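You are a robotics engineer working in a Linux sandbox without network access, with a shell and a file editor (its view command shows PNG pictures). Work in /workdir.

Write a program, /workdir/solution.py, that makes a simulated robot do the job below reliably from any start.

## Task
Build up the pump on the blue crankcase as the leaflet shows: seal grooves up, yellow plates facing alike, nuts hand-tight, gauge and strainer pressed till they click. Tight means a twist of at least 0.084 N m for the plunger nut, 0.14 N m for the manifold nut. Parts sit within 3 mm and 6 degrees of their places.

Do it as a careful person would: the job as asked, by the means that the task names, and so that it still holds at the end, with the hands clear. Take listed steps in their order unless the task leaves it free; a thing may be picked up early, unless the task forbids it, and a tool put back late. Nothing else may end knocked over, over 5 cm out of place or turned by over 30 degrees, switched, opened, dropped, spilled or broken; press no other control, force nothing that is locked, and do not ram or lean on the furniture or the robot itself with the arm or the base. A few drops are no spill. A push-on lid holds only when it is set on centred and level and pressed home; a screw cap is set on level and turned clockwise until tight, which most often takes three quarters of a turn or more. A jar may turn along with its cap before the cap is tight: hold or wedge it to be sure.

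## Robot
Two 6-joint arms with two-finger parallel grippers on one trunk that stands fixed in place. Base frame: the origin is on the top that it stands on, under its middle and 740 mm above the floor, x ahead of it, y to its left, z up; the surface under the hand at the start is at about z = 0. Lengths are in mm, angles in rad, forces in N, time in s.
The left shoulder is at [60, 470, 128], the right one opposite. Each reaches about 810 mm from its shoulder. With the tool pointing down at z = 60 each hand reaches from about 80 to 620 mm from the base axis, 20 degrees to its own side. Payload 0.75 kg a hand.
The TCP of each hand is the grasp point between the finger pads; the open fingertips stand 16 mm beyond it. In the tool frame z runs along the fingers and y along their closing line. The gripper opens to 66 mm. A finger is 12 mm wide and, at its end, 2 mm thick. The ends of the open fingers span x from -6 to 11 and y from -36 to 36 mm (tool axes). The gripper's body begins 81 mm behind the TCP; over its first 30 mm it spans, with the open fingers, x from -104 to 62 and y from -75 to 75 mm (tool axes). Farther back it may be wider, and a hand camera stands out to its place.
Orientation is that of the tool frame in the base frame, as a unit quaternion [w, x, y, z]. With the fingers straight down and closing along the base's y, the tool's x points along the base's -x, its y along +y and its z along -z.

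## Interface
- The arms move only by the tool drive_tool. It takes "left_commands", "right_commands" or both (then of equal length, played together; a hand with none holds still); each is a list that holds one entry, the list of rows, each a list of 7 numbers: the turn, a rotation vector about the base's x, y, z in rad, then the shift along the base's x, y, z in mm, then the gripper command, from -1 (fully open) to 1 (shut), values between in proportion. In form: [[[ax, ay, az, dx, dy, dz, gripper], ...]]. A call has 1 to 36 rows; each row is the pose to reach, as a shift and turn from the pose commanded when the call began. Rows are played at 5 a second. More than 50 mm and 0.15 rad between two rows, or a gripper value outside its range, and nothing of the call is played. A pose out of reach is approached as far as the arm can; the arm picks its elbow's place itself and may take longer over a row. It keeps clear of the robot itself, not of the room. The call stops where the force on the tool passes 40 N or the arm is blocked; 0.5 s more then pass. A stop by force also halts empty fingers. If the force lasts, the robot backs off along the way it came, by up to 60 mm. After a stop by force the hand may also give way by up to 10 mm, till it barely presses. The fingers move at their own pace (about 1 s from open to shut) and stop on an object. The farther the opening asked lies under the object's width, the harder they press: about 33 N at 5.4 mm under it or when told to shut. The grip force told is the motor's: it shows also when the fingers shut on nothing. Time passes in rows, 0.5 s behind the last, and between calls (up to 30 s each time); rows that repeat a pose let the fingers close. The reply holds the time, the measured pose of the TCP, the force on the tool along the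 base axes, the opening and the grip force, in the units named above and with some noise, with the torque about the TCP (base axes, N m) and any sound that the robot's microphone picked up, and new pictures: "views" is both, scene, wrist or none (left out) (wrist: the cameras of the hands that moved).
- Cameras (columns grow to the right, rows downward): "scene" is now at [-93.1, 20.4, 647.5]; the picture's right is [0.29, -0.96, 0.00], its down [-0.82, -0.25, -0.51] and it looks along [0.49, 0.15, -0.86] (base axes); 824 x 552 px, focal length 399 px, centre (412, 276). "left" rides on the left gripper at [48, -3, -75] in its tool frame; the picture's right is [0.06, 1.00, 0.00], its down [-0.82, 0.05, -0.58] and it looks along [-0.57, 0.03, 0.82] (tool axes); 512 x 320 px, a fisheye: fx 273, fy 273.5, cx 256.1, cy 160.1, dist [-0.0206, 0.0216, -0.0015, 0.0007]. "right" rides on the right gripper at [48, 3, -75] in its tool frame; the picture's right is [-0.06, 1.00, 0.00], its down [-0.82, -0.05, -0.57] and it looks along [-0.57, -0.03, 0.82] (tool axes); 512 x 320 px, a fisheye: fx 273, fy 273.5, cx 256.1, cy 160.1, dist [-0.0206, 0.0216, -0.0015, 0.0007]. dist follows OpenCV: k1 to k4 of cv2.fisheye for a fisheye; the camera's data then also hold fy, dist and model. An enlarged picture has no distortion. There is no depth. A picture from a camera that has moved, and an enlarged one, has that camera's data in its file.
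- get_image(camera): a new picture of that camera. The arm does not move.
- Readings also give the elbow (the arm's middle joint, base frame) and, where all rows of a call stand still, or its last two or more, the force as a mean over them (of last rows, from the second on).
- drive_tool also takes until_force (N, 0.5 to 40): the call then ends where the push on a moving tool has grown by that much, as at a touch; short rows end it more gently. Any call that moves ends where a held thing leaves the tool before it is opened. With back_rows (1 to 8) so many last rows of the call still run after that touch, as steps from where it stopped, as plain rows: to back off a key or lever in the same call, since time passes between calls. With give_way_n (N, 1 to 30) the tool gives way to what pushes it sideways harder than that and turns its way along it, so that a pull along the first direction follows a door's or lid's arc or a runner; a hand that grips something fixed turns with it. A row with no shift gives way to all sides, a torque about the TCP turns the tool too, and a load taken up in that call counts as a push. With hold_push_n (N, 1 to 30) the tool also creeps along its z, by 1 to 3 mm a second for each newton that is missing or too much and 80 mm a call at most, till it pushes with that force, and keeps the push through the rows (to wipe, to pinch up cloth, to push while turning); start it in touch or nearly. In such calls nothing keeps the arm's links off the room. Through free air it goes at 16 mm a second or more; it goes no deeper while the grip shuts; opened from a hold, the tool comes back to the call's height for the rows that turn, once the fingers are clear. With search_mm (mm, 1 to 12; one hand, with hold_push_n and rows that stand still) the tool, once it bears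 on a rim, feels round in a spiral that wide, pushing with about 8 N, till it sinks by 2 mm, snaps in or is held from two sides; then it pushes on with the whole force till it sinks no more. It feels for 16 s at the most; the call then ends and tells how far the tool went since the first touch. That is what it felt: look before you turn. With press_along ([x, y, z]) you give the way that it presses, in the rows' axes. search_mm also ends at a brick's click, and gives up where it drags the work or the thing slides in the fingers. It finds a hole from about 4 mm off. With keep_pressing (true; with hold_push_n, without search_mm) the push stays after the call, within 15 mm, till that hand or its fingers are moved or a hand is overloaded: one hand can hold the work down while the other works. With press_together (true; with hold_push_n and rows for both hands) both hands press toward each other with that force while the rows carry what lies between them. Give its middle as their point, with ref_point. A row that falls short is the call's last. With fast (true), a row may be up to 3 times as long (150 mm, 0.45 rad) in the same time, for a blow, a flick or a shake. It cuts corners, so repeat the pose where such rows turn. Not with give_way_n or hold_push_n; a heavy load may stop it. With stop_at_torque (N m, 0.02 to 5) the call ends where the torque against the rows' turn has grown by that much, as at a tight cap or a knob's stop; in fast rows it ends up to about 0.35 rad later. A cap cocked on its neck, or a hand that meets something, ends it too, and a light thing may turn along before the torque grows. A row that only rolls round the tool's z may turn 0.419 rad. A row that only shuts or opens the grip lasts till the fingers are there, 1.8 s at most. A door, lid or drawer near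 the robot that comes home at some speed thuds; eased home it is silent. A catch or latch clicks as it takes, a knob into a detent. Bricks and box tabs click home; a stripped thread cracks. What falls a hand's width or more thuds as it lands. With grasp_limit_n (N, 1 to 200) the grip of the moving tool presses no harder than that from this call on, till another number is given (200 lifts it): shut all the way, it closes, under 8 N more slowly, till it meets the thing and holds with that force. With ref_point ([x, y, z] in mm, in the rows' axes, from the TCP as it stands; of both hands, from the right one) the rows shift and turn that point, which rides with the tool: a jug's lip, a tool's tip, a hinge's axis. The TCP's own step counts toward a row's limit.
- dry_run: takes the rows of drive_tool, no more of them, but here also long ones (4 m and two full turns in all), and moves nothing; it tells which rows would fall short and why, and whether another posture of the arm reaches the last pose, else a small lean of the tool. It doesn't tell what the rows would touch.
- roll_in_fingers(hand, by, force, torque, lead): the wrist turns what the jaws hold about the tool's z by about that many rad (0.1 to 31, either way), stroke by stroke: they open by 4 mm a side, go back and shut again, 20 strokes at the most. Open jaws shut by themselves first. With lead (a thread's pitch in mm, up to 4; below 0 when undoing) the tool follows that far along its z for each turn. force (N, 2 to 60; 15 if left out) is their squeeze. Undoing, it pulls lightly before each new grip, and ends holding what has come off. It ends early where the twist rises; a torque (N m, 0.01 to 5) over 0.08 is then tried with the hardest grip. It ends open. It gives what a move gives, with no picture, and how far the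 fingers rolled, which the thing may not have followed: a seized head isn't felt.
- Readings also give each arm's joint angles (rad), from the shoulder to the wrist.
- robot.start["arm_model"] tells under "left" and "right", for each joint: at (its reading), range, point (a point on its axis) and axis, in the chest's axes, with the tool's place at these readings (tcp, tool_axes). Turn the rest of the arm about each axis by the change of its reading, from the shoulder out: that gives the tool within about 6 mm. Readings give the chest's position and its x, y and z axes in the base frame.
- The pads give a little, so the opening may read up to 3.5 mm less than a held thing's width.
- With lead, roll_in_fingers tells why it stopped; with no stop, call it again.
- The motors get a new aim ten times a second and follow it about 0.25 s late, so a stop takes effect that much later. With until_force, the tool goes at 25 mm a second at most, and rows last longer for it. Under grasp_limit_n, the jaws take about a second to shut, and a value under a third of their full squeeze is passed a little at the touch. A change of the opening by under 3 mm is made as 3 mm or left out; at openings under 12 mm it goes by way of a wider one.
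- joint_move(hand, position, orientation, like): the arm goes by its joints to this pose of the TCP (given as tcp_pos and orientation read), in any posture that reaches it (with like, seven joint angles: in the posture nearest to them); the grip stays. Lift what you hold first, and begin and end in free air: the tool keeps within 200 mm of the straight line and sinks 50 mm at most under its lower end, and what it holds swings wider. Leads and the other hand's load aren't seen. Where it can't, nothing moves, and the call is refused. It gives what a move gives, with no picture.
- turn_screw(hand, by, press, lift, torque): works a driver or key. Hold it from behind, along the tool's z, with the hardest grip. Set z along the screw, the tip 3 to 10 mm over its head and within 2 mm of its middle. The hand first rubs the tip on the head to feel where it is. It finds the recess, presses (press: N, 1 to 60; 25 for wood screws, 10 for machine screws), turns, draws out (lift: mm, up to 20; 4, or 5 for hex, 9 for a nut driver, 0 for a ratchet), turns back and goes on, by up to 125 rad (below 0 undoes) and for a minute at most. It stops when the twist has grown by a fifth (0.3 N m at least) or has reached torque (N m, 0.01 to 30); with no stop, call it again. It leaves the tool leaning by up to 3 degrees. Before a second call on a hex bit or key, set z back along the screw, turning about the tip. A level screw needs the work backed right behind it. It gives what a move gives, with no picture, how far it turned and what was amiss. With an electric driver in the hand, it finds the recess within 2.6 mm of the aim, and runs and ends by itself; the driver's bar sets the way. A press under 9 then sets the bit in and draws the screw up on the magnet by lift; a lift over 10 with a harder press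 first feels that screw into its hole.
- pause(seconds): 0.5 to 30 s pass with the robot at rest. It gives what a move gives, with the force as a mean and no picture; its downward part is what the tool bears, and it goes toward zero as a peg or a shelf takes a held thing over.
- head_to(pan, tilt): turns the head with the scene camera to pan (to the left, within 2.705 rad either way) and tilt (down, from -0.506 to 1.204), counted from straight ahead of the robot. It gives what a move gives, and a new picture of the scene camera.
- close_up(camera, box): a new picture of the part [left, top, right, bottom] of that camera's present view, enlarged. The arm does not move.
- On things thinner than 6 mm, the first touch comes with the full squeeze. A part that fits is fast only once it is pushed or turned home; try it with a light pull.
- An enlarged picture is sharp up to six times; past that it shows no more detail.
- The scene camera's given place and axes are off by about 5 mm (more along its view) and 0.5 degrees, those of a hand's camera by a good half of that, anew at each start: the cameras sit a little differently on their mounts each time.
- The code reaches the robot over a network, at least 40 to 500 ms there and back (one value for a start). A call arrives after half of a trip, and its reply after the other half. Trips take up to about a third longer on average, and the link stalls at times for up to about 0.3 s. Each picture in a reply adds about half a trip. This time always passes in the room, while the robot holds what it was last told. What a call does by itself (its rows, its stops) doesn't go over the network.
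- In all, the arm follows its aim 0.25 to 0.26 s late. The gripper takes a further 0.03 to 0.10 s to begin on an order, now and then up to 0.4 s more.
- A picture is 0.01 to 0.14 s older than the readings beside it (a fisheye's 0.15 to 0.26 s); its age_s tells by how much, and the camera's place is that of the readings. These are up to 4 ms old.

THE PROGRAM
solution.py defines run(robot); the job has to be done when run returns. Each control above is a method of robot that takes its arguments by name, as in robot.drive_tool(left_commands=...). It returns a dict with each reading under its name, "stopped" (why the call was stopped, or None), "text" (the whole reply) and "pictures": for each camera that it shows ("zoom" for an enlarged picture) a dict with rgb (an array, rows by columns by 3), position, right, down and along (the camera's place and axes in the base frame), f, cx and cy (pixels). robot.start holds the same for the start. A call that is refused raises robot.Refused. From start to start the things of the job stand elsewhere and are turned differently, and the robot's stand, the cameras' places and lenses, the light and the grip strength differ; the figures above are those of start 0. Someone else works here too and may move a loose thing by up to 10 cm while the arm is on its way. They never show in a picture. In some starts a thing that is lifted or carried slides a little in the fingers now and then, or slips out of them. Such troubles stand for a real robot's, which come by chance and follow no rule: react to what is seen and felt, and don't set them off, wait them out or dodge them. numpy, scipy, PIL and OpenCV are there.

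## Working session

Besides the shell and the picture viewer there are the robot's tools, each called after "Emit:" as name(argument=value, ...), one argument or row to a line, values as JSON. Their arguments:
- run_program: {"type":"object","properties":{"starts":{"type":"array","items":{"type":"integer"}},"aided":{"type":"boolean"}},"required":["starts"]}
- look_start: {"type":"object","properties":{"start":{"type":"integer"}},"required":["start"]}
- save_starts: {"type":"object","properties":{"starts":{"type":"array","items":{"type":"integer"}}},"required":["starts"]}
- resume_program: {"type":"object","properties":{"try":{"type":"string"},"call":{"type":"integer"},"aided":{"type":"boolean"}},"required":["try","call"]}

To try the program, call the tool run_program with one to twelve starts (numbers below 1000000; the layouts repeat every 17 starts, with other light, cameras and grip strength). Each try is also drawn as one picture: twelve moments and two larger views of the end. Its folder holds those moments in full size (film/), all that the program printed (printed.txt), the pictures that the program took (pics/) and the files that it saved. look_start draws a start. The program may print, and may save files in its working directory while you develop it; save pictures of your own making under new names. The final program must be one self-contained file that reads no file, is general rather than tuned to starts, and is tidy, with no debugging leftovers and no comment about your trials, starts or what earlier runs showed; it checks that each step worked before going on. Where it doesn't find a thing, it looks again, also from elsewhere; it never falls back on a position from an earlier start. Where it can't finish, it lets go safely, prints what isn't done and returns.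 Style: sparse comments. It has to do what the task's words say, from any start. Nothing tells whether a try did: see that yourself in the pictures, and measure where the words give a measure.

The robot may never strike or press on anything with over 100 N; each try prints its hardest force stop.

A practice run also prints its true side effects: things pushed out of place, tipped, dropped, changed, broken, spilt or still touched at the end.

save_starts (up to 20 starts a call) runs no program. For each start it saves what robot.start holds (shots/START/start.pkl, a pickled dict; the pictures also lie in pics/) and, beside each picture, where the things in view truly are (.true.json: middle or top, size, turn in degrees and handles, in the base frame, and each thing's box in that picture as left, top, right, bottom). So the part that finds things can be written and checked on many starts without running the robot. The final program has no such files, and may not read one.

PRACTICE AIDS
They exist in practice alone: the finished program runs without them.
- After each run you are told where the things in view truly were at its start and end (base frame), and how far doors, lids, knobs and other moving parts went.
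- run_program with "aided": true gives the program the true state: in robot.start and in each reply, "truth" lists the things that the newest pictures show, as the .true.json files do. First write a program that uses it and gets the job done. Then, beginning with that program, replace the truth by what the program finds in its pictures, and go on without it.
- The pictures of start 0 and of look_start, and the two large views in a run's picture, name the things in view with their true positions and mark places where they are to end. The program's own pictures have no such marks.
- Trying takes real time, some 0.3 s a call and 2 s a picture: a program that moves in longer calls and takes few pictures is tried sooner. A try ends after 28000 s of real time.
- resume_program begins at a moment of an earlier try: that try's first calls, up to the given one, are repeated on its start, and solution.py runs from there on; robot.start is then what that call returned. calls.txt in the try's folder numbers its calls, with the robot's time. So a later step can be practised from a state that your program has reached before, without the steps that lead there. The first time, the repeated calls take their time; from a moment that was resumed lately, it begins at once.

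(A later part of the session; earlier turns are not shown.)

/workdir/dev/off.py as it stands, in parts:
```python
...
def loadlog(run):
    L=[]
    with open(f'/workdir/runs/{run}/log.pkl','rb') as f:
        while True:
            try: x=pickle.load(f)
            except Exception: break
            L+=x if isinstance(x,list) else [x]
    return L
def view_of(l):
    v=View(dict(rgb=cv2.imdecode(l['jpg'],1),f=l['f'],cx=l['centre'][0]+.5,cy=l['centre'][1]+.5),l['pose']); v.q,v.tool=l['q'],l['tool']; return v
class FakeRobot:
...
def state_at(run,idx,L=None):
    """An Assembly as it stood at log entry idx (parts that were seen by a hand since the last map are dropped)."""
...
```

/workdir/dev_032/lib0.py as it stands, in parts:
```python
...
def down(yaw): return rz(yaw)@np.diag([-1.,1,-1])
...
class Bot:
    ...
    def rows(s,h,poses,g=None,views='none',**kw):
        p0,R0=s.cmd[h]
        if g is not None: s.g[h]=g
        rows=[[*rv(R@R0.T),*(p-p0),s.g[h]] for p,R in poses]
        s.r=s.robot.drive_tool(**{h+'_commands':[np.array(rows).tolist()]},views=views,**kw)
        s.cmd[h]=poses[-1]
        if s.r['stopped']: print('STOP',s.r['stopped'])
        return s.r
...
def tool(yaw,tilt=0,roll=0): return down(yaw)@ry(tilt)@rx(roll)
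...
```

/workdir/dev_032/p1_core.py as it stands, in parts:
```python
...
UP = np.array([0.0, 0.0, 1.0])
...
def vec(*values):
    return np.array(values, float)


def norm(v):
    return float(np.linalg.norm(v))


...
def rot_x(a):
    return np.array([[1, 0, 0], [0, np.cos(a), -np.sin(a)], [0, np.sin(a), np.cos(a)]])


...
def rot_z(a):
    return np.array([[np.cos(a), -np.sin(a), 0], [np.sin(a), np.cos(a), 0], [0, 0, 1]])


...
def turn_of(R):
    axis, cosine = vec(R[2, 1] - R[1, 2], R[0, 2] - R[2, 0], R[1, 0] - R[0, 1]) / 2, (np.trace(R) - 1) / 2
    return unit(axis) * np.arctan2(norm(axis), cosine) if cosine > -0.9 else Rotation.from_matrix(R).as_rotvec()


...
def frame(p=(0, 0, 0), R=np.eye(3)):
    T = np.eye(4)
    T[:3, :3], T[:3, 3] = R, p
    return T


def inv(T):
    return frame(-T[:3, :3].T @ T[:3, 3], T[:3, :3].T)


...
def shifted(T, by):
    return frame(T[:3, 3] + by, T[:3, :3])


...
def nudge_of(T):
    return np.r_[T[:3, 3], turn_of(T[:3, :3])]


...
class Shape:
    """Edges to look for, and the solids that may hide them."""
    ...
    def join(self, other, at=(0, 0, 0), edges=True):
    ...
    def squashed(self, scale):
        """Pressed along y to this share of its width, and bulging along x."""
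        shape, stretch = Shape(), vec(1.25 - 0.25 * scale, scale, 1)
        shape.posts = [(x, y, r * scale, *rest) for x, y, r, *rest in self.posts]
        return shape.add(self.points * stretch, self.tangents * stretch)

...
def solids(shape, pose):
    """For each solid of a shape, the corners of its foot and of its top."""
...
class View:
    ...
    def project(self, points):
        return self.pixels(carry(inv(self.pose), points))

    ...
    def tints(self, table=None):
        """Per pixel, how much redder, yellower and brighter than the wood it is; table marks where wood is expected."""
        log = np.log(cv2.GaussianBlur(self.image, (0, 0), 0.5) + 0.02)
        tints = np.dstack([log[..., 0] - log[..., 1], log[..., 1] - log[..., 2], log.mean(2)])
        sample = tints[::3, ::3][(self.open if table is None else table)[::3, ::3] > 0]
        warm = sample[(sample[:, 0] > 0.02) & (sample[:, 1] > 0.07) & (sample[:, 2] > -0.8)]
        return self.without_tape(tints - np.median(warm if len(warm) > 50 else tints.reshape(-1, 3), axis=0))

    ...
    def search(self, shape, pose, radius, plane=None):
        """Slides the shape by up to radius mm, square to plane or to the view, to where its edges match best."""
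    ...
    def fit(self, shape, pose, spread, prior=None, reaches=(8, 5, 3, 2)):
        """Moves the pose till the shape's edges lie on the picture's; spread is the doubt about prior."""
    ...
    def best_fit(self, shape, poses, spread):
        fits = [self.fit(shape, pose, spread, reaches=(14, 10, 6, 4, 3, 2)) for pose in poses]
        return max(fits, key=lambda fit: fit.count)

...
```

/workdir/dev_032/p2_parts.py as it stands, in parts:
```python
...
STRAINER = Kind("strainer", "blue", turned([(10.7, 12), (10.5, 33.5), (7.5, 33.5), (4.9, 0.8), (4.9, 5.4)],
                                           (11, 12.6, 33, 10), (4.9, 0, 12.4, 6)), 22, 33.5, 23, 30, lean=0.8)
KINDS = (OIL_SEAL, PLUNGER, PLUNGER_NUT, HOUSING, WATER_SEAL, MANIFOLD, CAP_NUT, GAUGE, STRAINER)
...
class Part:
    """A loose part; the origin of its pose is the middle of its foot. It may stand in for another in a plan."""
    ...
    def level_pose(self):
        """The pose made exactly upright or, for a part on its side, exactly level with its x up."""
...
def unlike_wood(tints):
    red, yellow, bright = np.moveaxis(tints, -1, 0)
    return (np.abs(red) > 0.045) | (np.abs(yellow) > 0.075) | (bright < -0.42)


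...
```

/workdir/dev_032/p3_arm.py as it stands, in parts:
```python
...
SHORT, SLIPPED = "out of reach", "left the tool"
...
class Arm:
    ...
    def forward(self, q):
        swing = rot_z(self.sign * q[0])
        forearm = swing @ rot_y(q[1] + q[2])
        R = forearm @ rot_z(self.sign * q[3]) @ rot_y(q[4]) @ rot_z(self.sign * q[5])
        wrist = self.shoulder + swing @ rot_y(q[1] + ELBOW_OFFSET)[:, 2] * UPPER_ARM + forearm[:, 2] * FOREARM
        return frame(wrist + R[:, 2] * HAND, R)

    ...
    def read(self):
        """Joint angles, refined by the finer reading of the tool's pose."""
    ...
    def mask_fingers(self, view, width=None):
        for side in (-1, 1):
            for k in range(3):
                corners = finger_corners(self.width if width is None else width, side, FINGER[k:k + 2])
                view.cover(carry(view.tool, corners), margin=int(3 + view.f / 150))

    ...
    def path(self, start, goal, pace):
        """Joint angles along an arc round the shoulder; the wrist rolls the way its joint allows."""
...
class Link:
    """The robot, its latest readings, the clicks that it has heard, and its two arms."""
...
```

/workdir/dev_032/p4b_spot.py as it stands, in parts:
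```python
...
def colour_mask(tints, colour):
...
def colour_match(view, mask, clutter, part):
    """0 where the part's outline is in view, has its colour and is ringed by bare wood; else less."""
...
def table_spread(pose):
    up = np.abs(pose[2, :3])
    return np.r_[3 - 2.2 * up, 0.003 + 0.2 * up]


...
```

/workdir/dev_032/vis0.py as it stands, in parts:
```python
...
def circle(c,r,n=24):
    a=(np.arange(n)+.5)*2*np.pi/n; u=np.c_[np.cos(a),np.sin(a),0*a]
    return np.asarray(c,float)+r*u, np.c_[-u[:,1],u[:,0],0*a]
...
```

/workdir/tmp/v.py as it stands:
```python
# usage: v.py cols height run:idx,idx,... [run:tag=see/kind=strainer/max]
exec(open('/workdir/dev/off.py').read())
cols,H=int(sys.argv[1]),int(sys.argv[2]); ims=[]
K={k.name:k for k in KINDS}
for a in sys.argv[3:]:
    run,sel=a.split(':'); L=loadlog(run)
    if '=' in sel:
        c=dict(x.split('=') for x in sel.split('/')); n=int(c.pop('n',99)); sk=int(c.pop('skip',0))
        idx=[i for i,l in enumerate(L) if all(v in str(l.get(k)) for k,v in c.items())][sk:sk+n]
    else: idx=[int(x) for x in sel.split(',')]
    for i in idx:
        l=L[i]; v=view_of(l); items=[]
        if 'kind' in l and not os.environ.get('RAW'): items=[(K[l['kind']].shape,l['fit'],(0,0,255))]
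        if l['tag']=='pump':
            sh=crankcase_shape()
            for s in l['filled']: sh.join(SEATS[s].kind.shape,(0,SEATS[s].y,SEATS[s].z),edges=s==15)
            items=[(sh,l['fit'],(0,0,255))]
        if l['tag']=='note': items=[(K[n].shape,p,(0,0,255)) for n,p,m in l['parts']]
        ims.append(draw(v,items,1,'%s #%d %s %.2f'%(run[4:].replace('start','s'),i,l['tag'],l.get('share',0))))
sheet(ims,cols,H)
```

View /workdir/tmp/o.png

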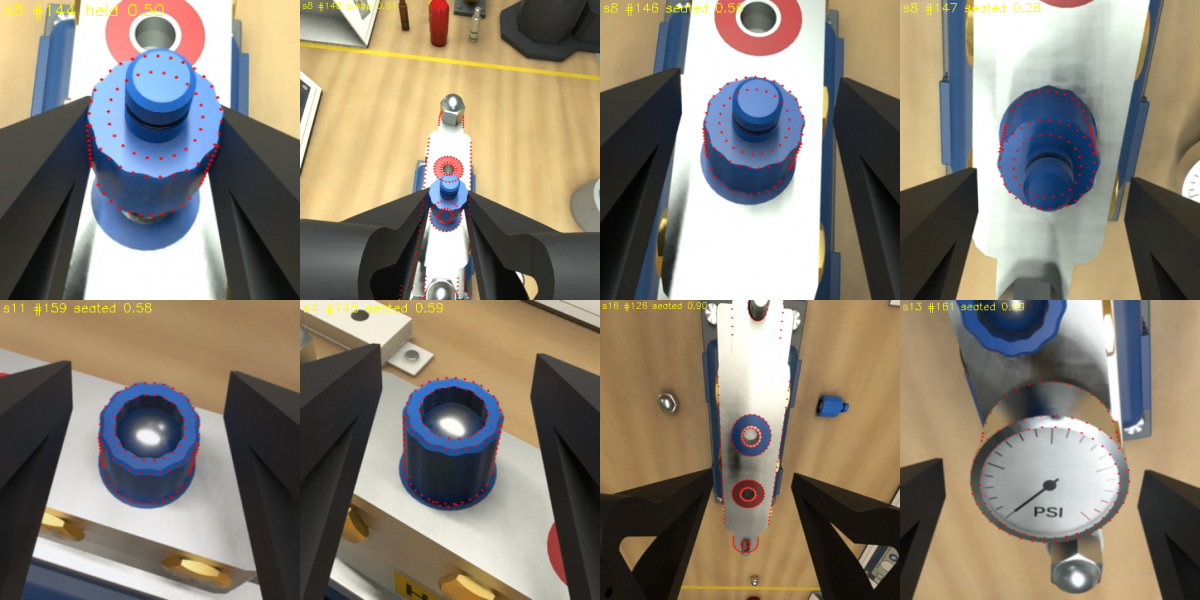

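```bash
cd /workdir
cat > tmp/t3.py <<'E'
exec(open('/workdir/dev/off.py').read())
for s in (0,4,7,8,9,10,11,12,13,14,15,16):
    L=loadlog(f'032_start{s}')
    for i,l in enumerate(L):
        if l['tag']=='held' and l['kind']==sys.argv[1] :
            kind={k.name:k for k in KINDS}[l['kind']]
            v=view_of(l); arm=Link(FakeRobot(s)).arms[l['arm']=='right']; arm.mask_fingers(v,l['width']); held=l['held']; out=[]
            for sc in np.arange(.72,1.01,.02):
                across=np.abs(held[1,:3]); sp=np.r_[2,.5,.3,.012+.024*across]
                f=v.best_fit(kind.shape.squashed(sc),[v.tool@shifted(held,(x,0,0)) for x in (0,-1.5,1.5)],sp)
                out.append((f.share,sc,nudge_of(inv(v.tool@held)@f.pose)*(1,1,1,57,57,57)))
            b=max(out,key=lambda o:o[0]); print(s,i,'w',l['width'],'best w %.1f'%(24*b[1]),'share %.2f'%b[0],b[2],'old %.2f'%l['share'])
E
python tmp/t3.py "water seal" | sort -k4 -n | head -40
```

```text
12 115 w 16.8 best w 17.8 share 0.71 [-0.99  0.08  0.21 -0.01 -0.06 -0.55] old 0.76
4 115 w 17.3 best w 19.2 share 0.63 [-0.5   0.29 -0.13  0.07  4.42 -0.06] old 0.65
0 121 w 18.2 best w 17.8 share 0.73 [-1.44 -0.16  0.67  0.23  3.27  0.24] old 0.82
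11 114 w 18.2 best w 18.7 share 0.68 [ 0.53 -0.04 -0.09  0.02  2.31  0.1 ] old 0.72
11 119 w 18.2 best w 19.2 share 0.65 [-1.77  0.01 -0.23 -0.08  4.98 -0.14] old 0.65
11 129 w 18.2 best w 18.7 share 0.63 [ 0.47 -0.14 -0.1   0.16  1.88 -0.02] old 0.63
9 111 w 18.4 best w 18.7 share 0.73 [-1.9   0.05  0.1  -0.08  5.82  0.24] old 0.68
10 111 w 18.5 best w 19.2 share 0.79 [-1.69 -0.13  0.01 -0.09  4.38 -0.02] old 0.68
12 120 w 18.5 best w 19.2 share 0.75 [ 0.22 -0.04 -0.73  0.18  1.59  0.17] old 0.75
10 116 w 18.7 best w 19.2 share 0.70 [-1.75 -0.07 -0.12  0.12  5.03  0.09] old 0.73
13 115 w 18.7 best w 19.7 share 0.73 [ 0.21 -0.12 -0.18  0.08  3.15  0.02] old 0.71
13 117 w 18.7 best w 19.7 share 0.83 [ 0.45 -0.04 -0.32  0.99  5.14  0.53] old 0.75
16 113 w 18.7 best w 20.2 share 0.79 [ 0.26  0.01 -0.49 -0.2   1.96 -0.09] old 0.72
0 116 w 18.8 best w 20.2 share 0.74 [-0.61 -0.07 -0.26 -0.08  3.84  0.05] old 0.73
8 115 w 18.8 best w 18.7 share 0.71 [-0.6  -0.11 -0.61 -0.11  2.3  -0.13] old 0.84
0 111 w 19.0 best w 19.2 share 0.72 [ 0.73 -0.17 -0.04  0.03  2.52 -0.03] old 0.75
16 108 w 19.1 best w 19.7 share 0.70 [-0.75 -0.06 -0.04 -0.05  4.73  0.03] old 0.73
4 110 w 19.1 best w 18.7 share 0.74 [-0.73 -0.05 -0.56  0.13  2.2  -0.06] old 0.84
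14 160 w 19.2 best w 19.7 share 0.78 [-1.11 -0.14 -0.86 -0.68  6.61 -0.4 ] old 0.81
7 121 w 19.2 best w 19.7 share 0.76 [-1.53 -0.2  -0.23  0.19  4.92  0.04] old 0.76
9 116 w 19.2 best w 19.7 share 0.82 [-0.77 -0.02 -0.17 -0.02  4.75 -0.19] old 0.81
9 121 w 19.2 best w 19.2 share 0.68 [-0.21  0.03 -0.56 -0.03  3.17  0.01] old 0.74
13 121 w 19.4 best w 19.2 share 0.73 [ 1.55 -0.15  0.06  0.15  1.15  0.03] old 0.82
13 126 w 19.4 best w 20.2 share 0.76 [ 0.84  0.02 -0.28  0.01  4.76  0.03] old 0.71
11 109 w 19.6 best w 20.6 share 0.65 [ 1.26 -0.09 -0.27 -0.31  1.62 -0.11] old 0.67
7 110 w 19.6 best w 20.2 share 0.78 [ 0.01 -0.03 -0.31  0.13  3.12 -0.06] old 0.80
7 115 w 19.6 best w 20.2 share 0.76 [ 1.67 -0.15 -0.05  0.15  2.51  0.11] old 0.76
15 107 w 19.9 best w 19.7 share 0.72 [ 0.97  0.02  0.07  0.02  2.26 -0.05] old 0.77
7 105 w 19.9 best w 20.2 share 0.75 [ 0.58 -0.04 -0.03  0.29  1.48  0.11] old 0.78
4 105 w 20.0 best w 19.7 share 0.72 [-2.34 -0.03  0.11 -0.1   2.88 -0.14] old 0.82
14 123 w 20.1 best w 20.2 share 0.80 [-0.21  0.03 -0.35 -0.    2.11  0.04] old 0.84
8 110 w 20.1 best w 20.6 share 0.68 [-1.09 -0.05  0.39  0.1   3.08  0.05] old 0.67
12 110 w 20.2 best w 20.6 share 0.64 [ 0.43 -0.03 -0.36  0.06  1.64 -0.03] old 0.69
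15 117 w 20.2 best w 20.6 share 0.77 [ 0.18 -0.08 -0.57 -0.1   1.55 -0.04] old 0.78
15 112 w 20.4 best w 20.2 share 0.74 [ 0.29 -0.1   0.11 -0.04  1.83 -0.03] old 0.81
8 120 w 20.5 best w 21.1 share 0.77 [ 2.22 -0.02 -0.31 -0.05  0.55  0.01] old 0.82
14 128 w 20.8 best w 20.2 share 0.73 [-1.95 -0.08  0.64 -0.08  2.45  0.02] old 0.81
16 118 w 21.2 best w 21.1 share 0.77 [-0.79 -0.07 -0.03  0.19  2.27  0.2 ] old 0.88
```

```bash
cd /workdir && python tmp/v.py 4 300 032_start12:115 032_start4:115,105 032_start0:121 032_start10:111 032_start16:118 032_start14:160 032_start12:tag=held/kind=oil/n=1
```

```text
(no output)
```

View /workdir/tmp/o.png

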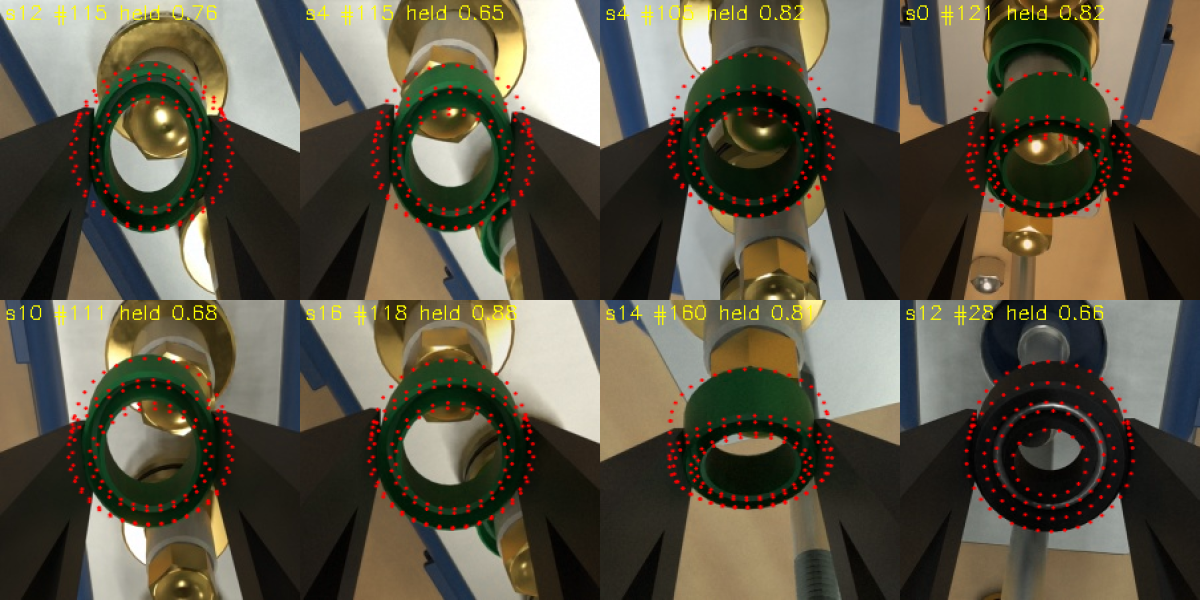

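```bash
cd /workdir && cat > tmp/t3.py <<'E'
exec(open('/workdir/dev/off.py').read())
items=[]
for s in (0,4,7,8,9,10,11,12,13,14,15,16):
    for i,l in enumerate(loadlog(f'032_start{s}')):
        if l['tag']=='held' and l['kind']==sys.argv[1] :
            v=view_of(l); arm=Link(FakeRobot(s)).arms[l['arm']=='right']; arm.mask_fingers(v,l['width']); items.append((v,l))
kind={k.name:k for k in KINDS}[sys.argv[1]]
for k in (.25,.4,.55,.7,.85):
  for add in (0.4,1.0):
    out=[]
    for v,l in items:
        sc=min(1,(l['width']+add)/24); sh=Shape(); st=vec(1+k*(1-sc),sc,1); sh.posts=[(x,y,r*sc,*rest) for x,y,r,*rest in kind.shape.posts]; sh.add(kind.shape.points*st,kind.shape.tangents*st)
        held=l['held']; across=np.abs(held[1,:3]); sp=np.r_[2-1.5*across,.012+.024*across]
        f=v.best_fit(sh,[v.tool@shifted(held,(x,0,0)) for x in (0,-1.5,1.5)],sp)
        out.append(np.r_[f.share,nudge_of(inv(v.tool@held)@f.pose)*(1,1,1,57,57,57)])
    out=np.array(out); print(k,add,out.mean(0),out.std(0))
E
python tmp/t3.py "water seal"; python tmp/t3.py "oil seal"
```

```text
0.25 0.4 [ 0.75  0.82 -0.06 -1.37  0.02  1.84 -0.  ] [0.06 1.06 0.12 1.11 0.18 1.42 0.14]
0.25 1.0 [ 0.8   1.72 -0.06 -2.36  0.05  0.77  0.01] [0.05 1.07 0.1  0.74 0.22 1.17 0.14]
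0.4 0.4 [ 0.7   0.88 -0.06 -1.64 -0.    2.64 -0.01] [0.08 1.14 0.12 1.29 0.19 1.51 0.14]
0.4 1.0 [ 0.77  1.74 -0.06 -2.5   0.04  1.97  0.02] [0.06 1.4  0.12 1.17 0.2  1.58 0.13]
0.55 0.4 [ 0.67  0.47 -0.06 -1.31 -0.02  3.24 -0.03] [0.07 1.49 0.14 1.42 0.2  2.09 0.14]
0.55 1.0 [ 0.73  1.61 -0.07 -2.39  0.06  2.58  0.  ] [0.07 1.71 0.13 1.39 0.19 1.97 0.14]
0.7 0.4 [ 0.64  0.31 -0.04 -1.3  -0.01  3.25 -0.03] [0.08 1.53 0.15 1.35 0.19 2.26 0.15]
0.7 1.0 [ 0.7   1.59 -0.06 -2.55  0.01  2.88 -0.03] [0.09 1.8  0.15 1.41 0.18 2.1  0.15]
0.85 0.4 [ 0.61  0.16 -0.02 -1.19  0.    3.37 -0.02] [0.09 1.4  0.14 1.06 0.13 2.36 0.14]
0.85 1.0 [ 0.66  0.98 -0.05 -1.69  0.02  2.3  -0.01] [0.09 2.21 0.14 1.63 0.14 1.9  0.13]
0.25 0.4 [ 0.69  0.34  0.02 -0.4   0.04  0.    0.  ] [0.09 0.64 0.09 0.55 0.1  0.64 0.03]
0.25 1.0 [ 0.72  0.69  0.03 -0.95  0.03 -0.32 -0.01] [0.1  0.71 0.09 0.58 0.11 0.6  0.03]
0.4 0.4 [ 0.67  0.49  0.03 -0.83  0.03  0.46  0.01] [0.09 0.66 0.1  0.6  0.11 0.82 0.04]
0.4 1.0 [ 0.72  0.84  0.03 -1.31  0.03 -0.15 -0.01] [0.11 0.71 0.09 0.55 0.1  0.6  0.03]
0.55 0.4 [ 0.64  0.58  0.04 -1.12  0.04  0.73  0.01] [0.09 0.69 0.1  0.67 0.12 0.95 0.04]
0.55 1.0 [ 0.71  0.99  0.04 -1.65  0.03 -0.02 -0.01] [0.1  0.72 0.1  0.53 0.11 0.68 0.03]
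0.7 0.4 [ 0.61  0.67  0.03 -1.51  0.04  1.2   0.01] [0.09 0.71 0.12 0.62 0.12 0.89 0.04]
0.7 1.0 [ 0.71  1.11  0.05 -1.96  0.02  0.19 -0.01] [0.1  0.73 0.11 0.55 0.11 0.76 0.03]
0.85 0.4 [ 0.59  0.7   0.04 -1.63  0.03  1.49  0.01] [0.09 0.71 0.13 0.71 0.12 1.09 0.05]
0.85 1.0 [ 0.7   1.2   0.06 -2.2   0.03  0.51 -0.  ] [0.09 0.75 0.11 0.59 0.1  0.9  0.03]
```

```bash
cd /workdir && cat > tmp/t4.py <<'E'
exec(open('/workdir/dev/off.py').read())
def cover(view,mask,part):
    scale=view.f/norm(part.middle-view.eye); body=np.zeros(mask.shape,np.uint8)
    for c in solids(part.kind.shape,part.pose): cv2.fillConvexPoly(body,cv2.convexHull(view.project(c).astype(np.int32)),1)
    near=np.zeros_like(body); cv2.circle(near,tuple(int(x) for x in view.project(part.middle)),int(scale*30),1,-1)
    m=(mask>0)&(near>0)&(view.open>0); b=(body>0)&(view.open>0)
    return (m&b).sum()/(m|b).sum()
runs=sorted(glob.glob('/workdir/runs/03[12]_start*'))
for r in runs:
    r=os.path.basename(r); s=int(r.split('start')[1]); L=loadlog(r); done=0
    for i,l in enumerate(L):
        pose=None
        if l['tag']=='see' and l['kind']=='strainer': pose=l['fit']
        if l['tag']=='note' and not done:
            ps=[p for n,p,m in l['parts'] if n=='strainer']
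            if ps: pose=ps[0]; done=1
        if pose is None: continue
        v=view_of(l)
        if l['tag']=='see': Link(FakeRobot(s)).arms[l['arm']=='right'].mask_fingers(v,l['width'])
        t=v.tints(); m=np.float32(colour_mask(t,'blue')); cl=np.float32(unlike_wood(t)); out=[]
        p0=Part(STRAINER,pose); mid=frame(UP*STRAINER.height/2)
        for P in (pose,p0.level_pose()@mid@frame(R=rot_x(np.pi))@inv(mid)):
            best=None
            for a in (0,.15,-.15,.3,-.3):
                Q=frame(p0.middle,rot_z(a))@frame(-p0.middle)@P
                f=v.fit(STRAINER.shape,v.search(STRAINER.shape,Q,8,UP),table_spread(Q),reaches=(8,4,3,2))
                if best is None or f.count>best.count: best=f
            pp=Part(STRAINER,best.pose); out.append('sh %.2f n %3d cm %.2f iou %.2f'%(best.share,best.count,colour_match(v,m,cl,pp),cover(v,m,pp)))
        print(r,i,l['tag'][:3],' | '.join(out))
E
python tmp/t4.py
```

```text
031_start0 0 not sh 0.88 n 103 cm -0.02 iou 0.70 | sh 0.49 n  46 cm -0.10 iou 0.57
031_start0 61 see sh 0.57 n  56 cm -0.01 iou 0.62 | sh 0.45 n  37 cm -0.01 iou 0.54
031_start0 62 see sh 0.44 n  40 cm -0.01 iou 0.54 | sh 0.29 n  24 cm -0.01 iou 0.47
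031_start1 8 not sh 0.88 n  97 cm -0.01 iou 0.70 | sh 0.70 n  61 cm -0.11 iou 0.61
031_start1 30 see sh 0.46 n  48 cm -0.09 iou 0.59 | sh 0.30 n  25 cm -0.07 iou 0.50
031_start1 31 see sh 0.38 n  38 cm -0.12 iou 0.34 | sh 0.34 n  29 cm -0.22 iou 0.27
031_start1 33 see sh 0.49 n  51 cm -0.09 iou 0.55 | sh 0.34 n  29 cm -0.08 iou 0.47
031_start1 34 see sh 0.40 n  40 cm -0.19 iou 0.31 | sh 0.34 n  28 cm -0.28 iou 0.25
031_start1 36 see sh 0.45 n  46 cm -0.09 iou 0.57 | sh 0.32 n  27 cm -0.07 iou 0.48
031_start1 37 see sh 0.42 n  42 cm -0.13 iou 0.34 | sh 0.32 n  27 cm -0.22 iou 0.28
031_start1 39 see sh 0.43 n  44 cm -0.08 iou 0.51 | sh 0.38 n  33 cm -0.07 iou 0.43
031_start1 40 see sh 0.44 n  44 cm -0.19 iou 0.30 | sh 0.28 n  23 cm -0.27 iou 0.25
031_start1 42 see sh 0.50 n  51 cm -0.08 iou 0.48 | sh 0.40 n  34 cm -0.07 iou 0.40
031_start1 43 see sh 0.42 n  42 cm -0.18 iou 0.31 | sh 0.35 n  29 cm -0.27 iou 0.25
031_start1 45 see sh 0.47 n  48 cm -0.08 iou 0.52 | sh 0.26 n  22 cm -0.06 iou 0.44
031_start1 46 see sh 0.41 n  41 cm -0.14 iou 0.33 | sh 0.35 n  30 cm -0.24 iou 0.27
031_start1 48 see sh 0.49 n  51 cm -0.09 iou 0.52 | sh 0.26 n  22 cm -0.07 iou 0.44
031_start1 49 see sh 0.44 n  44 cm -0.19 iou 0.30 | sh 0.30 n  25 cm -0.28 iou 0.25
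031_start1 51 see sh 0.52 n  53 cm -0.08 iou 0.51 | sh 0.37 n  32 cm -0.08 iou 0.43
031_start1 52 see sh 0.41 n  41 cm -0.21 iou 0.29 | sh 0.21 n  18 cm -0.30 iou 0.23
031_start1 54 see sh 0.48 n  49 cm -0.08 iou 0.50 | sh 0.28 n  24 cm -0.06 iou 0.42
031_start1 55 see sh 0.41 n  41 cm -0.20 iou 0.30 | sh 0.33 n  28 cm -0.28 iou 0.25
031_start1 57 see sh 0.48 n  50 cm -0.09 iou 0.56 | sh 0.40 n  34 cm -0.08 iou 0.46
031_start1 58 see sh 0.46 n  46 cm -0.17 iou 0.31 | sh 0.15 n  13 cm -0.25 iou 0.26
031_start2 4 not sh 0.92 n  83 cm -0.05 iou 0.64 | sh 0.43 n  48 cm -0.11 iou 0.50
031_start3 2 not sh 0.87 n 108 cm -0.03 iou 0.70 | sh 0.49 n  65 cm -0.14 iou 0.48
031_start5 0 not sh 0.89 n  98 cm -0.05 iou 0.65 | sh 0.67 n  61 cm -0.10 iou 0.56
031_start5 31 see sh 0.08 n   8 cm -0.81 iou 0.00 | sh 0.08 n   5 cm -1.02 iou 0.00
031_start6 0 not sh 0.95 n  86 cm -0.00 iou 0.76 | sh 0.65 n  70 cm -0.04 iou 0.73
031_start7 0 not sh 0.81 n  72 cm -0.13 iou 0.69 | sh 0.46 n  55 cm -0.15 iou 0.55
032_start0 0 not sh 0.88 n 103 cm -0.02 iou 0.68 | sh 0.47 n  44 cm -0.10 iou 0.56
032_start10 1 not sh 0.95 n  85 cm -0.01 iou 0.61 | sh 0.61 n  67 cm -0.09 iou 0.52
032_start11 0 not sh 0.61 n  54 cm -0.33 iou 0.24 | sh 0.43 n  49 cm -0.36 iou 0.23
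032_start11 155 see sh 0.58 n  53 cm -0.03 iou 0.67 | sh 0.39 n  33 cm -0.03 iou 0.59
032_start11 156 see sh 0.58 n  52 cm -0.03 iou 0.68 | sh 0.37 n  30 cm -0.06 iou 0.62
032_start12 0 not sh 0.93 n  71 cm -0.04 iou 0.76 | sh 0.71 n  52 cm -0.15 iou 0.79
032_start12 145 see sh 0.67 n  77 cm -0.07 iou 0.52 | sh 0.19 n  16 cm -0.13 iou 0.38
032_start12 146 see sh 0.78 n  89 cm -0.08 iou 0.31 | sh 0.26 n  23 cm -0.25 iou 0.24
032_start12 148 see sh 0.68 n  67 cm -0.00 iou 0.74 | sh 0.41 n  35 cm -0.00 iou 0.64
032_start12 149 see sh 0.68 n  63 cm -0.01 iou 0.71 | sh 0.29 n  24 cm -0.03 iou 0.62
032_start13 0 not sh 0.96 n  85 cm -0.00 iou 0.58 | sh 0.63 n  70 cm -0.04 iou 0.55
032_start13 152 see sh 0.55 n  55 cm -0.00 iou 0.61 | sh 0.32 n  27 cm -0.00 iou 0.53
032_start13 153 see sh 0.54 n  49 cm -0.01 iou 0.48 | sh 0.42 n  35 cm -0.01 iou 0.42
032_start14 8 not sh 0.94 n  86 cm -0.03 iou 0.78 | sh 0.49 n  57 cm -0.10 iou 0.65
032_start15 4 not sh 0.89 n 101 cm -0.01 iou 0.75 | sh 0.64 n  57 cm -0.07 iou 0.61
032_start15 143 see sh 0.60 n  57 cm -0.01 iou 0.69 | sh 0.42 n  36 cm -0.01 iou 0.62
032_start15 144 see sh 0.61 n  55 cm -0.03 iou 0.65 | sh 0.32 n  26 cm -0.02 iou 0.61
032_start16 0 not sh 0.92 n 102 cm -0.04 iou 0.61 | sh 0.84 n  75 cm -0.12 iou 0.53
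032_start16 145 see sh 0.67 n  76 cm -0.00 iou 0.45 | sh 0.28 n  25 cm -0.04 iou 0.38
032_start16 146 see sh 0.69 n  77 cm -0.17 iou 0.27 | sh 0.23 n  20 cm -0.22 iou 0.25
032_start16 148 see sh 0.68 n  69 cm -0.02 iou 0.70 | sh 0.47 n  40 cm -0.01 iou 0.60
032_start16 149 see sh 0.62 n  57 cm -0.08 iou 0.56 | sh 0.46 n  38 cm -0.05 iou 0.50
032_start4 2 not sh 0.94 n  69 cm -0.14 iou 0.53 | sh 0.54 n  46 cm -0.10 iou 0.44
032_start4 140 see sh 0.66 n  71 cm -0.01 iou 0.69 | sh 0.30 n  26 cm -0.03 iou 0.60
032_start4 141 see sh 0.68 n  70 cm -0.02 iou 0.67 | sh 0.43 n  37 cm -0.03 iou 0.58
032_start7 0 not sh 0.61 n  69 cm -0.10 iou 0.64 | sh 0.53 n  47 cm -0.21 iou 0.47
032_start8 0 not sh 0.66 n  76 cm -0.06 iou 0.53 | sh 0.99 n  91 cm -0.00 iou 0.61
032_start8 142 see sh 0.54 n  49 cm -0.04 iou 0.70 | sh 0.76 n  64 cm -0.01 iou 0.66
032_start8 143 see sh 0.57 n  51 cm -0.05 iou 0.66 | sh 0.77 n  64 cm -0.02 iou 0.60
032_start9 0 not sh 0.97 n  87 cm -0.01 iou 0.52 | sh 0.65 n  73 cm -0.06 iou 0.46
```

```bash
cd /workdir && cat dev/build.py && cat > tmp/x7.py <<'E'

def run(robot):
    link=Link(robot)
    for arm in link.arms[1:]:
      for q0,q1,q3,q4,q5 in ((1.2,.6,0,1.5,0),(1.2,.9,0,1.2,0),(1.2,.5,.6,1.9,1),(1.2,.3,0,2.1,0),(1.2,1.1,0,1.2,-2)):
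        out=[]
        for q2 in (.25,.3,.35,.4,.45,.5,.55,.6,.7):
            start=arm.forward(arm.q); rows=[]
            for t in np.linspace(0,1,13)[1:]:
                T=arm.forward(arm.q+t*(vec(q0,q1,q2,q3,q4,q5)-arm.q)); w=turn_of(T[:3,:3]@start[:3,:3].T)
                rows.append([*map(float,w),*map(float,T[:3,3]-start[:3,3]),-1.])
            r=robot.dry_run(right_commands=[rows]); t=r['text']
            import re
            m=re.findall(r'short by ([0-9.]+) mm',t); out.append((q2,m[-1] if m else 'ok'))
        print(q1,q4,out)
    print(t[:300])
def say(*a): pass
E
python dev/build.py tmp/x7.py
```

```text
import sys,re
# usage: build.py [final] [extra files...]
args=sys.argv[1:]; final='final' in args; extra=[a for a in args if a!='final']
parts=['dev/p1_core.py','dev/p2_parts.py','dev/p3_arm.py']
import os
for f in ('dev/p4_bench.py','dev/p4b_spot.py','dev/p5_job.py','dev/p6_handle.py','dev/p7_run.py','dev/p8_main.py'):
    if os.path.exists(f): parts.append(f)
src=''.join(open(f).read() for f in parts+extra)
if final: src=''.join(l for l in src.splitlines(True) if not l.rstrip().endswith('#DBG'))
compile(src,'solution.py','exec')
open('solution.py','w').write(src); print(len(src.splitlines()),'lines')
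1928 lines
```

Emit:
run_program(
  starts=[0],
)

```text
start 0: the program ran to its end; ended at 3 s after 45 calls; force stops 0; side effects: none; picture: runs/033_start0/film.png
truly, at the start (base frame, mm): oil seal middle [114.0, 195.0, 4.0], turned 106.0 degrees; ceramic plunger middle [358.0, 158.0, 15.0], turned -38.0 degrees; seal housing middle [74.0, 136.0, 6.0], turned 48.0 degrees; water seal middle [320.0, -45.0, 5.0], turned -178.0 degrees; oil seal middle [118.0, 340.0, 4.0], turned 164.0 degrees; ceramic plunger middle [278.0, 363.0, 15.0], turned -100.0 degrees; seal housing middle [430.0, 104.0, 6.0], turned -146.0 degrees; water seal middle [182.0, 28.0, 5.0], turned -80.0 degrees; oil seal middle [363.0, 287.0, 4.0], turned -81.0 degrees; ceramic plunger middle [422.0, 183.0, 15.0], turned 82.0 degrees; seal housing middle [294.0, -183.0, 6.0], turned 66.0 degrees; water seal middle [344.0, -103.0, 5.0], turned -30.0 degrees; pump manifold middle [453.0, -75.0, 26.0], turned 100.0 degrees; plunger nut middle [475.0, 198.0, 6.0], turned 56.0 degrees; plunger nut middle [484.0, 466.0, 6.0], turned 72.0 degrees; plunger nut middle [317.0, 377.0, 6.0], turned -56.0 degrees
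truly, at the end (base frame, mm): oil seal middle [114.0, 195.0, 4.0], turned 106.0 degrees; ceramic plunger middle [358.0, 158.0, 15.0], turned -38.0 degrees; seal housing middle [74.0, 136.0, 6.0], turned 48.0 degrees; water seal middle [320.0, -45.0, 5.0], turned -178.0 degrees; oil seal middle [118.0, 340.0, 4.0], turned 164.0 degrees; ceramic plunger middle [278.0, 363.0, 15.0], turned -100.0 degrees; seal housing middle [430.0, 104.0, 6.0], turned -146.0 degrees; water seal middle [182.0, 28.0, 5.0], turned -80.0 degrees; oil seal middle [363.0, 287.0, 4.0], turned -81.0 degrees; ceramic plunger middle [422.0, 183.0, 15.0], turned 82.0 degrees; seal housing middle [294.0, -183.0, 6.0], turned 66.0 degrees; water seal middle [344.0, -103.0, 5.0], turned -30.0 degrees; pump manifold middle [453.0, -75.0, 26.0], turned 100.0 degrees; plunger nut middle [475.0, 198.0, 6.0], turned 56.0 degrees; plunger nut middle [484.0, 466.0, 6.0], turned 72.0 degrees; plunger nut middle [317.0, 377.0, 6.0], turned -56.0 degrees
0.6 1.5 [(0.25, 'ok'), (0.3, 'ok'), (0.35, 'ok'), (0.4, 'ok'), (0.45, 'ok'), (0.5, 'ok'), (0.55, 'ok'), (0.6, 'ok'), (0.7, 'ok')]
0.9 1.2 [(0.25, 'ok'), (0.3, 'ok'), (0.35, 'ok'), (0.4, 'ok'), (0.45, 'ok'), (0.5, 'ok'), (0.55, 'ok'), (0.6, 'ok'), (0.7, 'ok')]
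0.5 1.9 [(0.25, '37.0'), (0.3, 'ok'), (0.35, 'ok'), (0.4, 'ok'), (0.45, 'ok'), (0.5, 'ok'), (0.55, 'ok'), (0.6, 'ok'), (0.7, 'ok')]
0.3 2.1 [(0.25, 'ok'), (0.3, 'ok'), (0.35, 'ok'), (0.4, 'ok'), (0.45, 'ok'), (0.5, 'ok'), (0.55, 'ok'), (0.6, 'ok'), (0.7, 'ok')]
1.1 1.2 [(0.25, '76.0'), (0.3, '75.0'), (0.35, '73.0'), (0.4, '73.0'), (0.45, '72.0'), (0.5, '69.0'), (0.55, '66.0'), (0.6, '63.0'), (0.7, '44.0')]
right hand would fall short: row 12 (row 12: joint 2 at its end (1 is at the shoulder); short by 44.0 mm and 3.299 rad; another posture of the arm reaches the last pose)
```

```bash
cd /workdir && for s in 7 8 11 14; do grep -m1 -B9 -A5 "not where" runs/032_start$s/say.txt | grep -v -E "settled" | sed 's/np.float64//g' | cut -c1-170; echo; done
```

```text
    lower [-1.01 -0.09 -6.54] [-1.4, -2.2, 3.0]
    lower [-0.06 -0.49 -4.91] [-2.1, -3.5, 3.2]
    lower [-0.36 -1.38 -4.02] [-0.2, -0.4, 4.0]
    lower [-0.02  0.64 -0.19] [2.4, 10.3, -0.6]
  down [165.02  -0.64  -2.81] target [165.   0.   0.]
PLAN water seal [165.06  -0.66   1.84] -> 42.0 left lean 0 merit 16.2 bold 0 t 2113.1 [wall 1240 cpu 108]
      #116 see
  see water seal [162.77   1.01  -1.23] moved [-2.25  1.65  1.58] 0.277
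TROUBLE the water seal is not where it was 2135.5 [wall 1248 cpu 109]
      #118 wide
SEARCH [161.54   4.9    0.  ] [('water seal', 162.0, 1.0, 1, (0.85))] lacking 0 2152.5
PLAN water seal [162.5    1.17   4.65] -> 42.0 left lean 0 merit 16.2 bold 0 t 2152.5 [wall 1256 cpu 110]
      #119 see
  see water seal [163.58   0.95   0.98] moved [ 1.09 -0.21  0.98] 0.846

    lower [ 0.01  0.23 -1.9 ] [5.6, -11.5, 9.2]
    lower [-0.03  0.35 -1.88] [-1.5, 1.9, 8.6]
  home -0.12 14.9 501.2
      #52 seated
  seated [-0.38 -0.02  0.22] 0.751 61.562
DONE ceramic plunger 0.0 high 0.222 t 506.5 [wall 371 cpu 47]
PLAN ceramic plunger [ 77.49 294.97  15.04] -> 42.0 left lean 0 merit 16.2 bold 0 t 506.5 [wall 371 cpu 48]
      #53 see
  see ceramic plunger [ 95.1  268.09   0.04] moved [ 17.62 -26.87  -0.  ] 0.0
TROUBLE the ceramic plunger is not where it was 516.1 [wall 375 cpu 48]
      #55 wide
SEARCH [ 76.45 295.     0.  ] [('ceramic plunger', 159.0, 321.0, 1, (0.79))] lacking 0 527.7
PLAN ceramic plunger [158.99 321.04  15.01] -> 42.0 left lean 0 merit 16.2 bold 0 t 527.7 [wall 384 cpu 50]
      #56 see
  see ceramic plunger [158.07 320.02  -0.24] moved [-0.92 -1.02 -0.25] 0.75

  held [ 3.74 -0.22 22.07] change [-0.09 -0.22 -2.66  0.18  1.78 -0.09] 0.648 18.2
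    lower [-0.23 -0.32 -4.44] [0.2, -1.7, 3.1]
    lower [-0.51 -0.9  -2.13] [1.0, 1.7, 4.1]
    lower [-0.18  0.88 -0.54] [-2.6, -10.0, 2.1]
  down [165.18  -0.88  -2.46] target [165.   0.   0.]
PLAN water seal [165.18  -0.87   2.19] -> 42.0 left lean 0 merit 16.2 bold 0 t 1664.9 [wall 1051 cpu 106]
      #120 see
  see water seal [191.17  13.07  -2.51] moved [25.99 13.95 -0.06] 0.006
TROUBLE the water seal is not where it was 1681.7 [wall 1057 cpu 106]
      #122 wide
SEARCH [164.99   3.08   0.  ] [('water seal', 196.0, 92.0, 1, (0.87))] lacking 0 1692.4
PLAN water seal [196.19  91.97   4.65] -> 42.0 left lean -0.2 merit 14.4 bold 0 t 1692.4 [wall 1066 cpu 109]
      #123 see
  see water seal [197.18  92.04   1.07] moved [0.99 0.06 1.07] 0.864

  home -0.121 14.9 531.3
      #57 seated
  seated [0.01 0.41 0.58] 0.801 68.062
DONE ceramic plunger 0.0 high 0.58 t 536.3 [wall 382 cpu 46]
PLAN ceramic plunger [135.79 227.38  15.01] -> 42.0 left lean 0 merit 16.2 bold 0 t 536.3 [wall 384 cpu 47]
      #58 see
  see ceramic plunger [134.21 226.08   0.38] moved [-1.57 -1.3   0.38] 0.708
      #59 see
  see ceramic plunger [141.85 222.11   0.46] moved [ 7.64 -3.97  0.08] 0.002
TROUBLE the ceramic plunger is not where it was 546.5 [wall 391 cpu 48]
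      #61 wide
SEARCH [137.5  226.62   0.  ] [('ceramic plunger', 121.0, 276.0, 1, (0.8))] lacking 0 557.0
PLAN ceramic plunger [120.66 276.42  15.02] -> 42.0 left lean 0 merit 16.2 bold 0 t 557.0 [wall 399 cpu 51]
      #62 see
  see ceramic plunger [118.82 274.92  -0.03] moved [-1.84 -1.51 -0.05] 0.766
```

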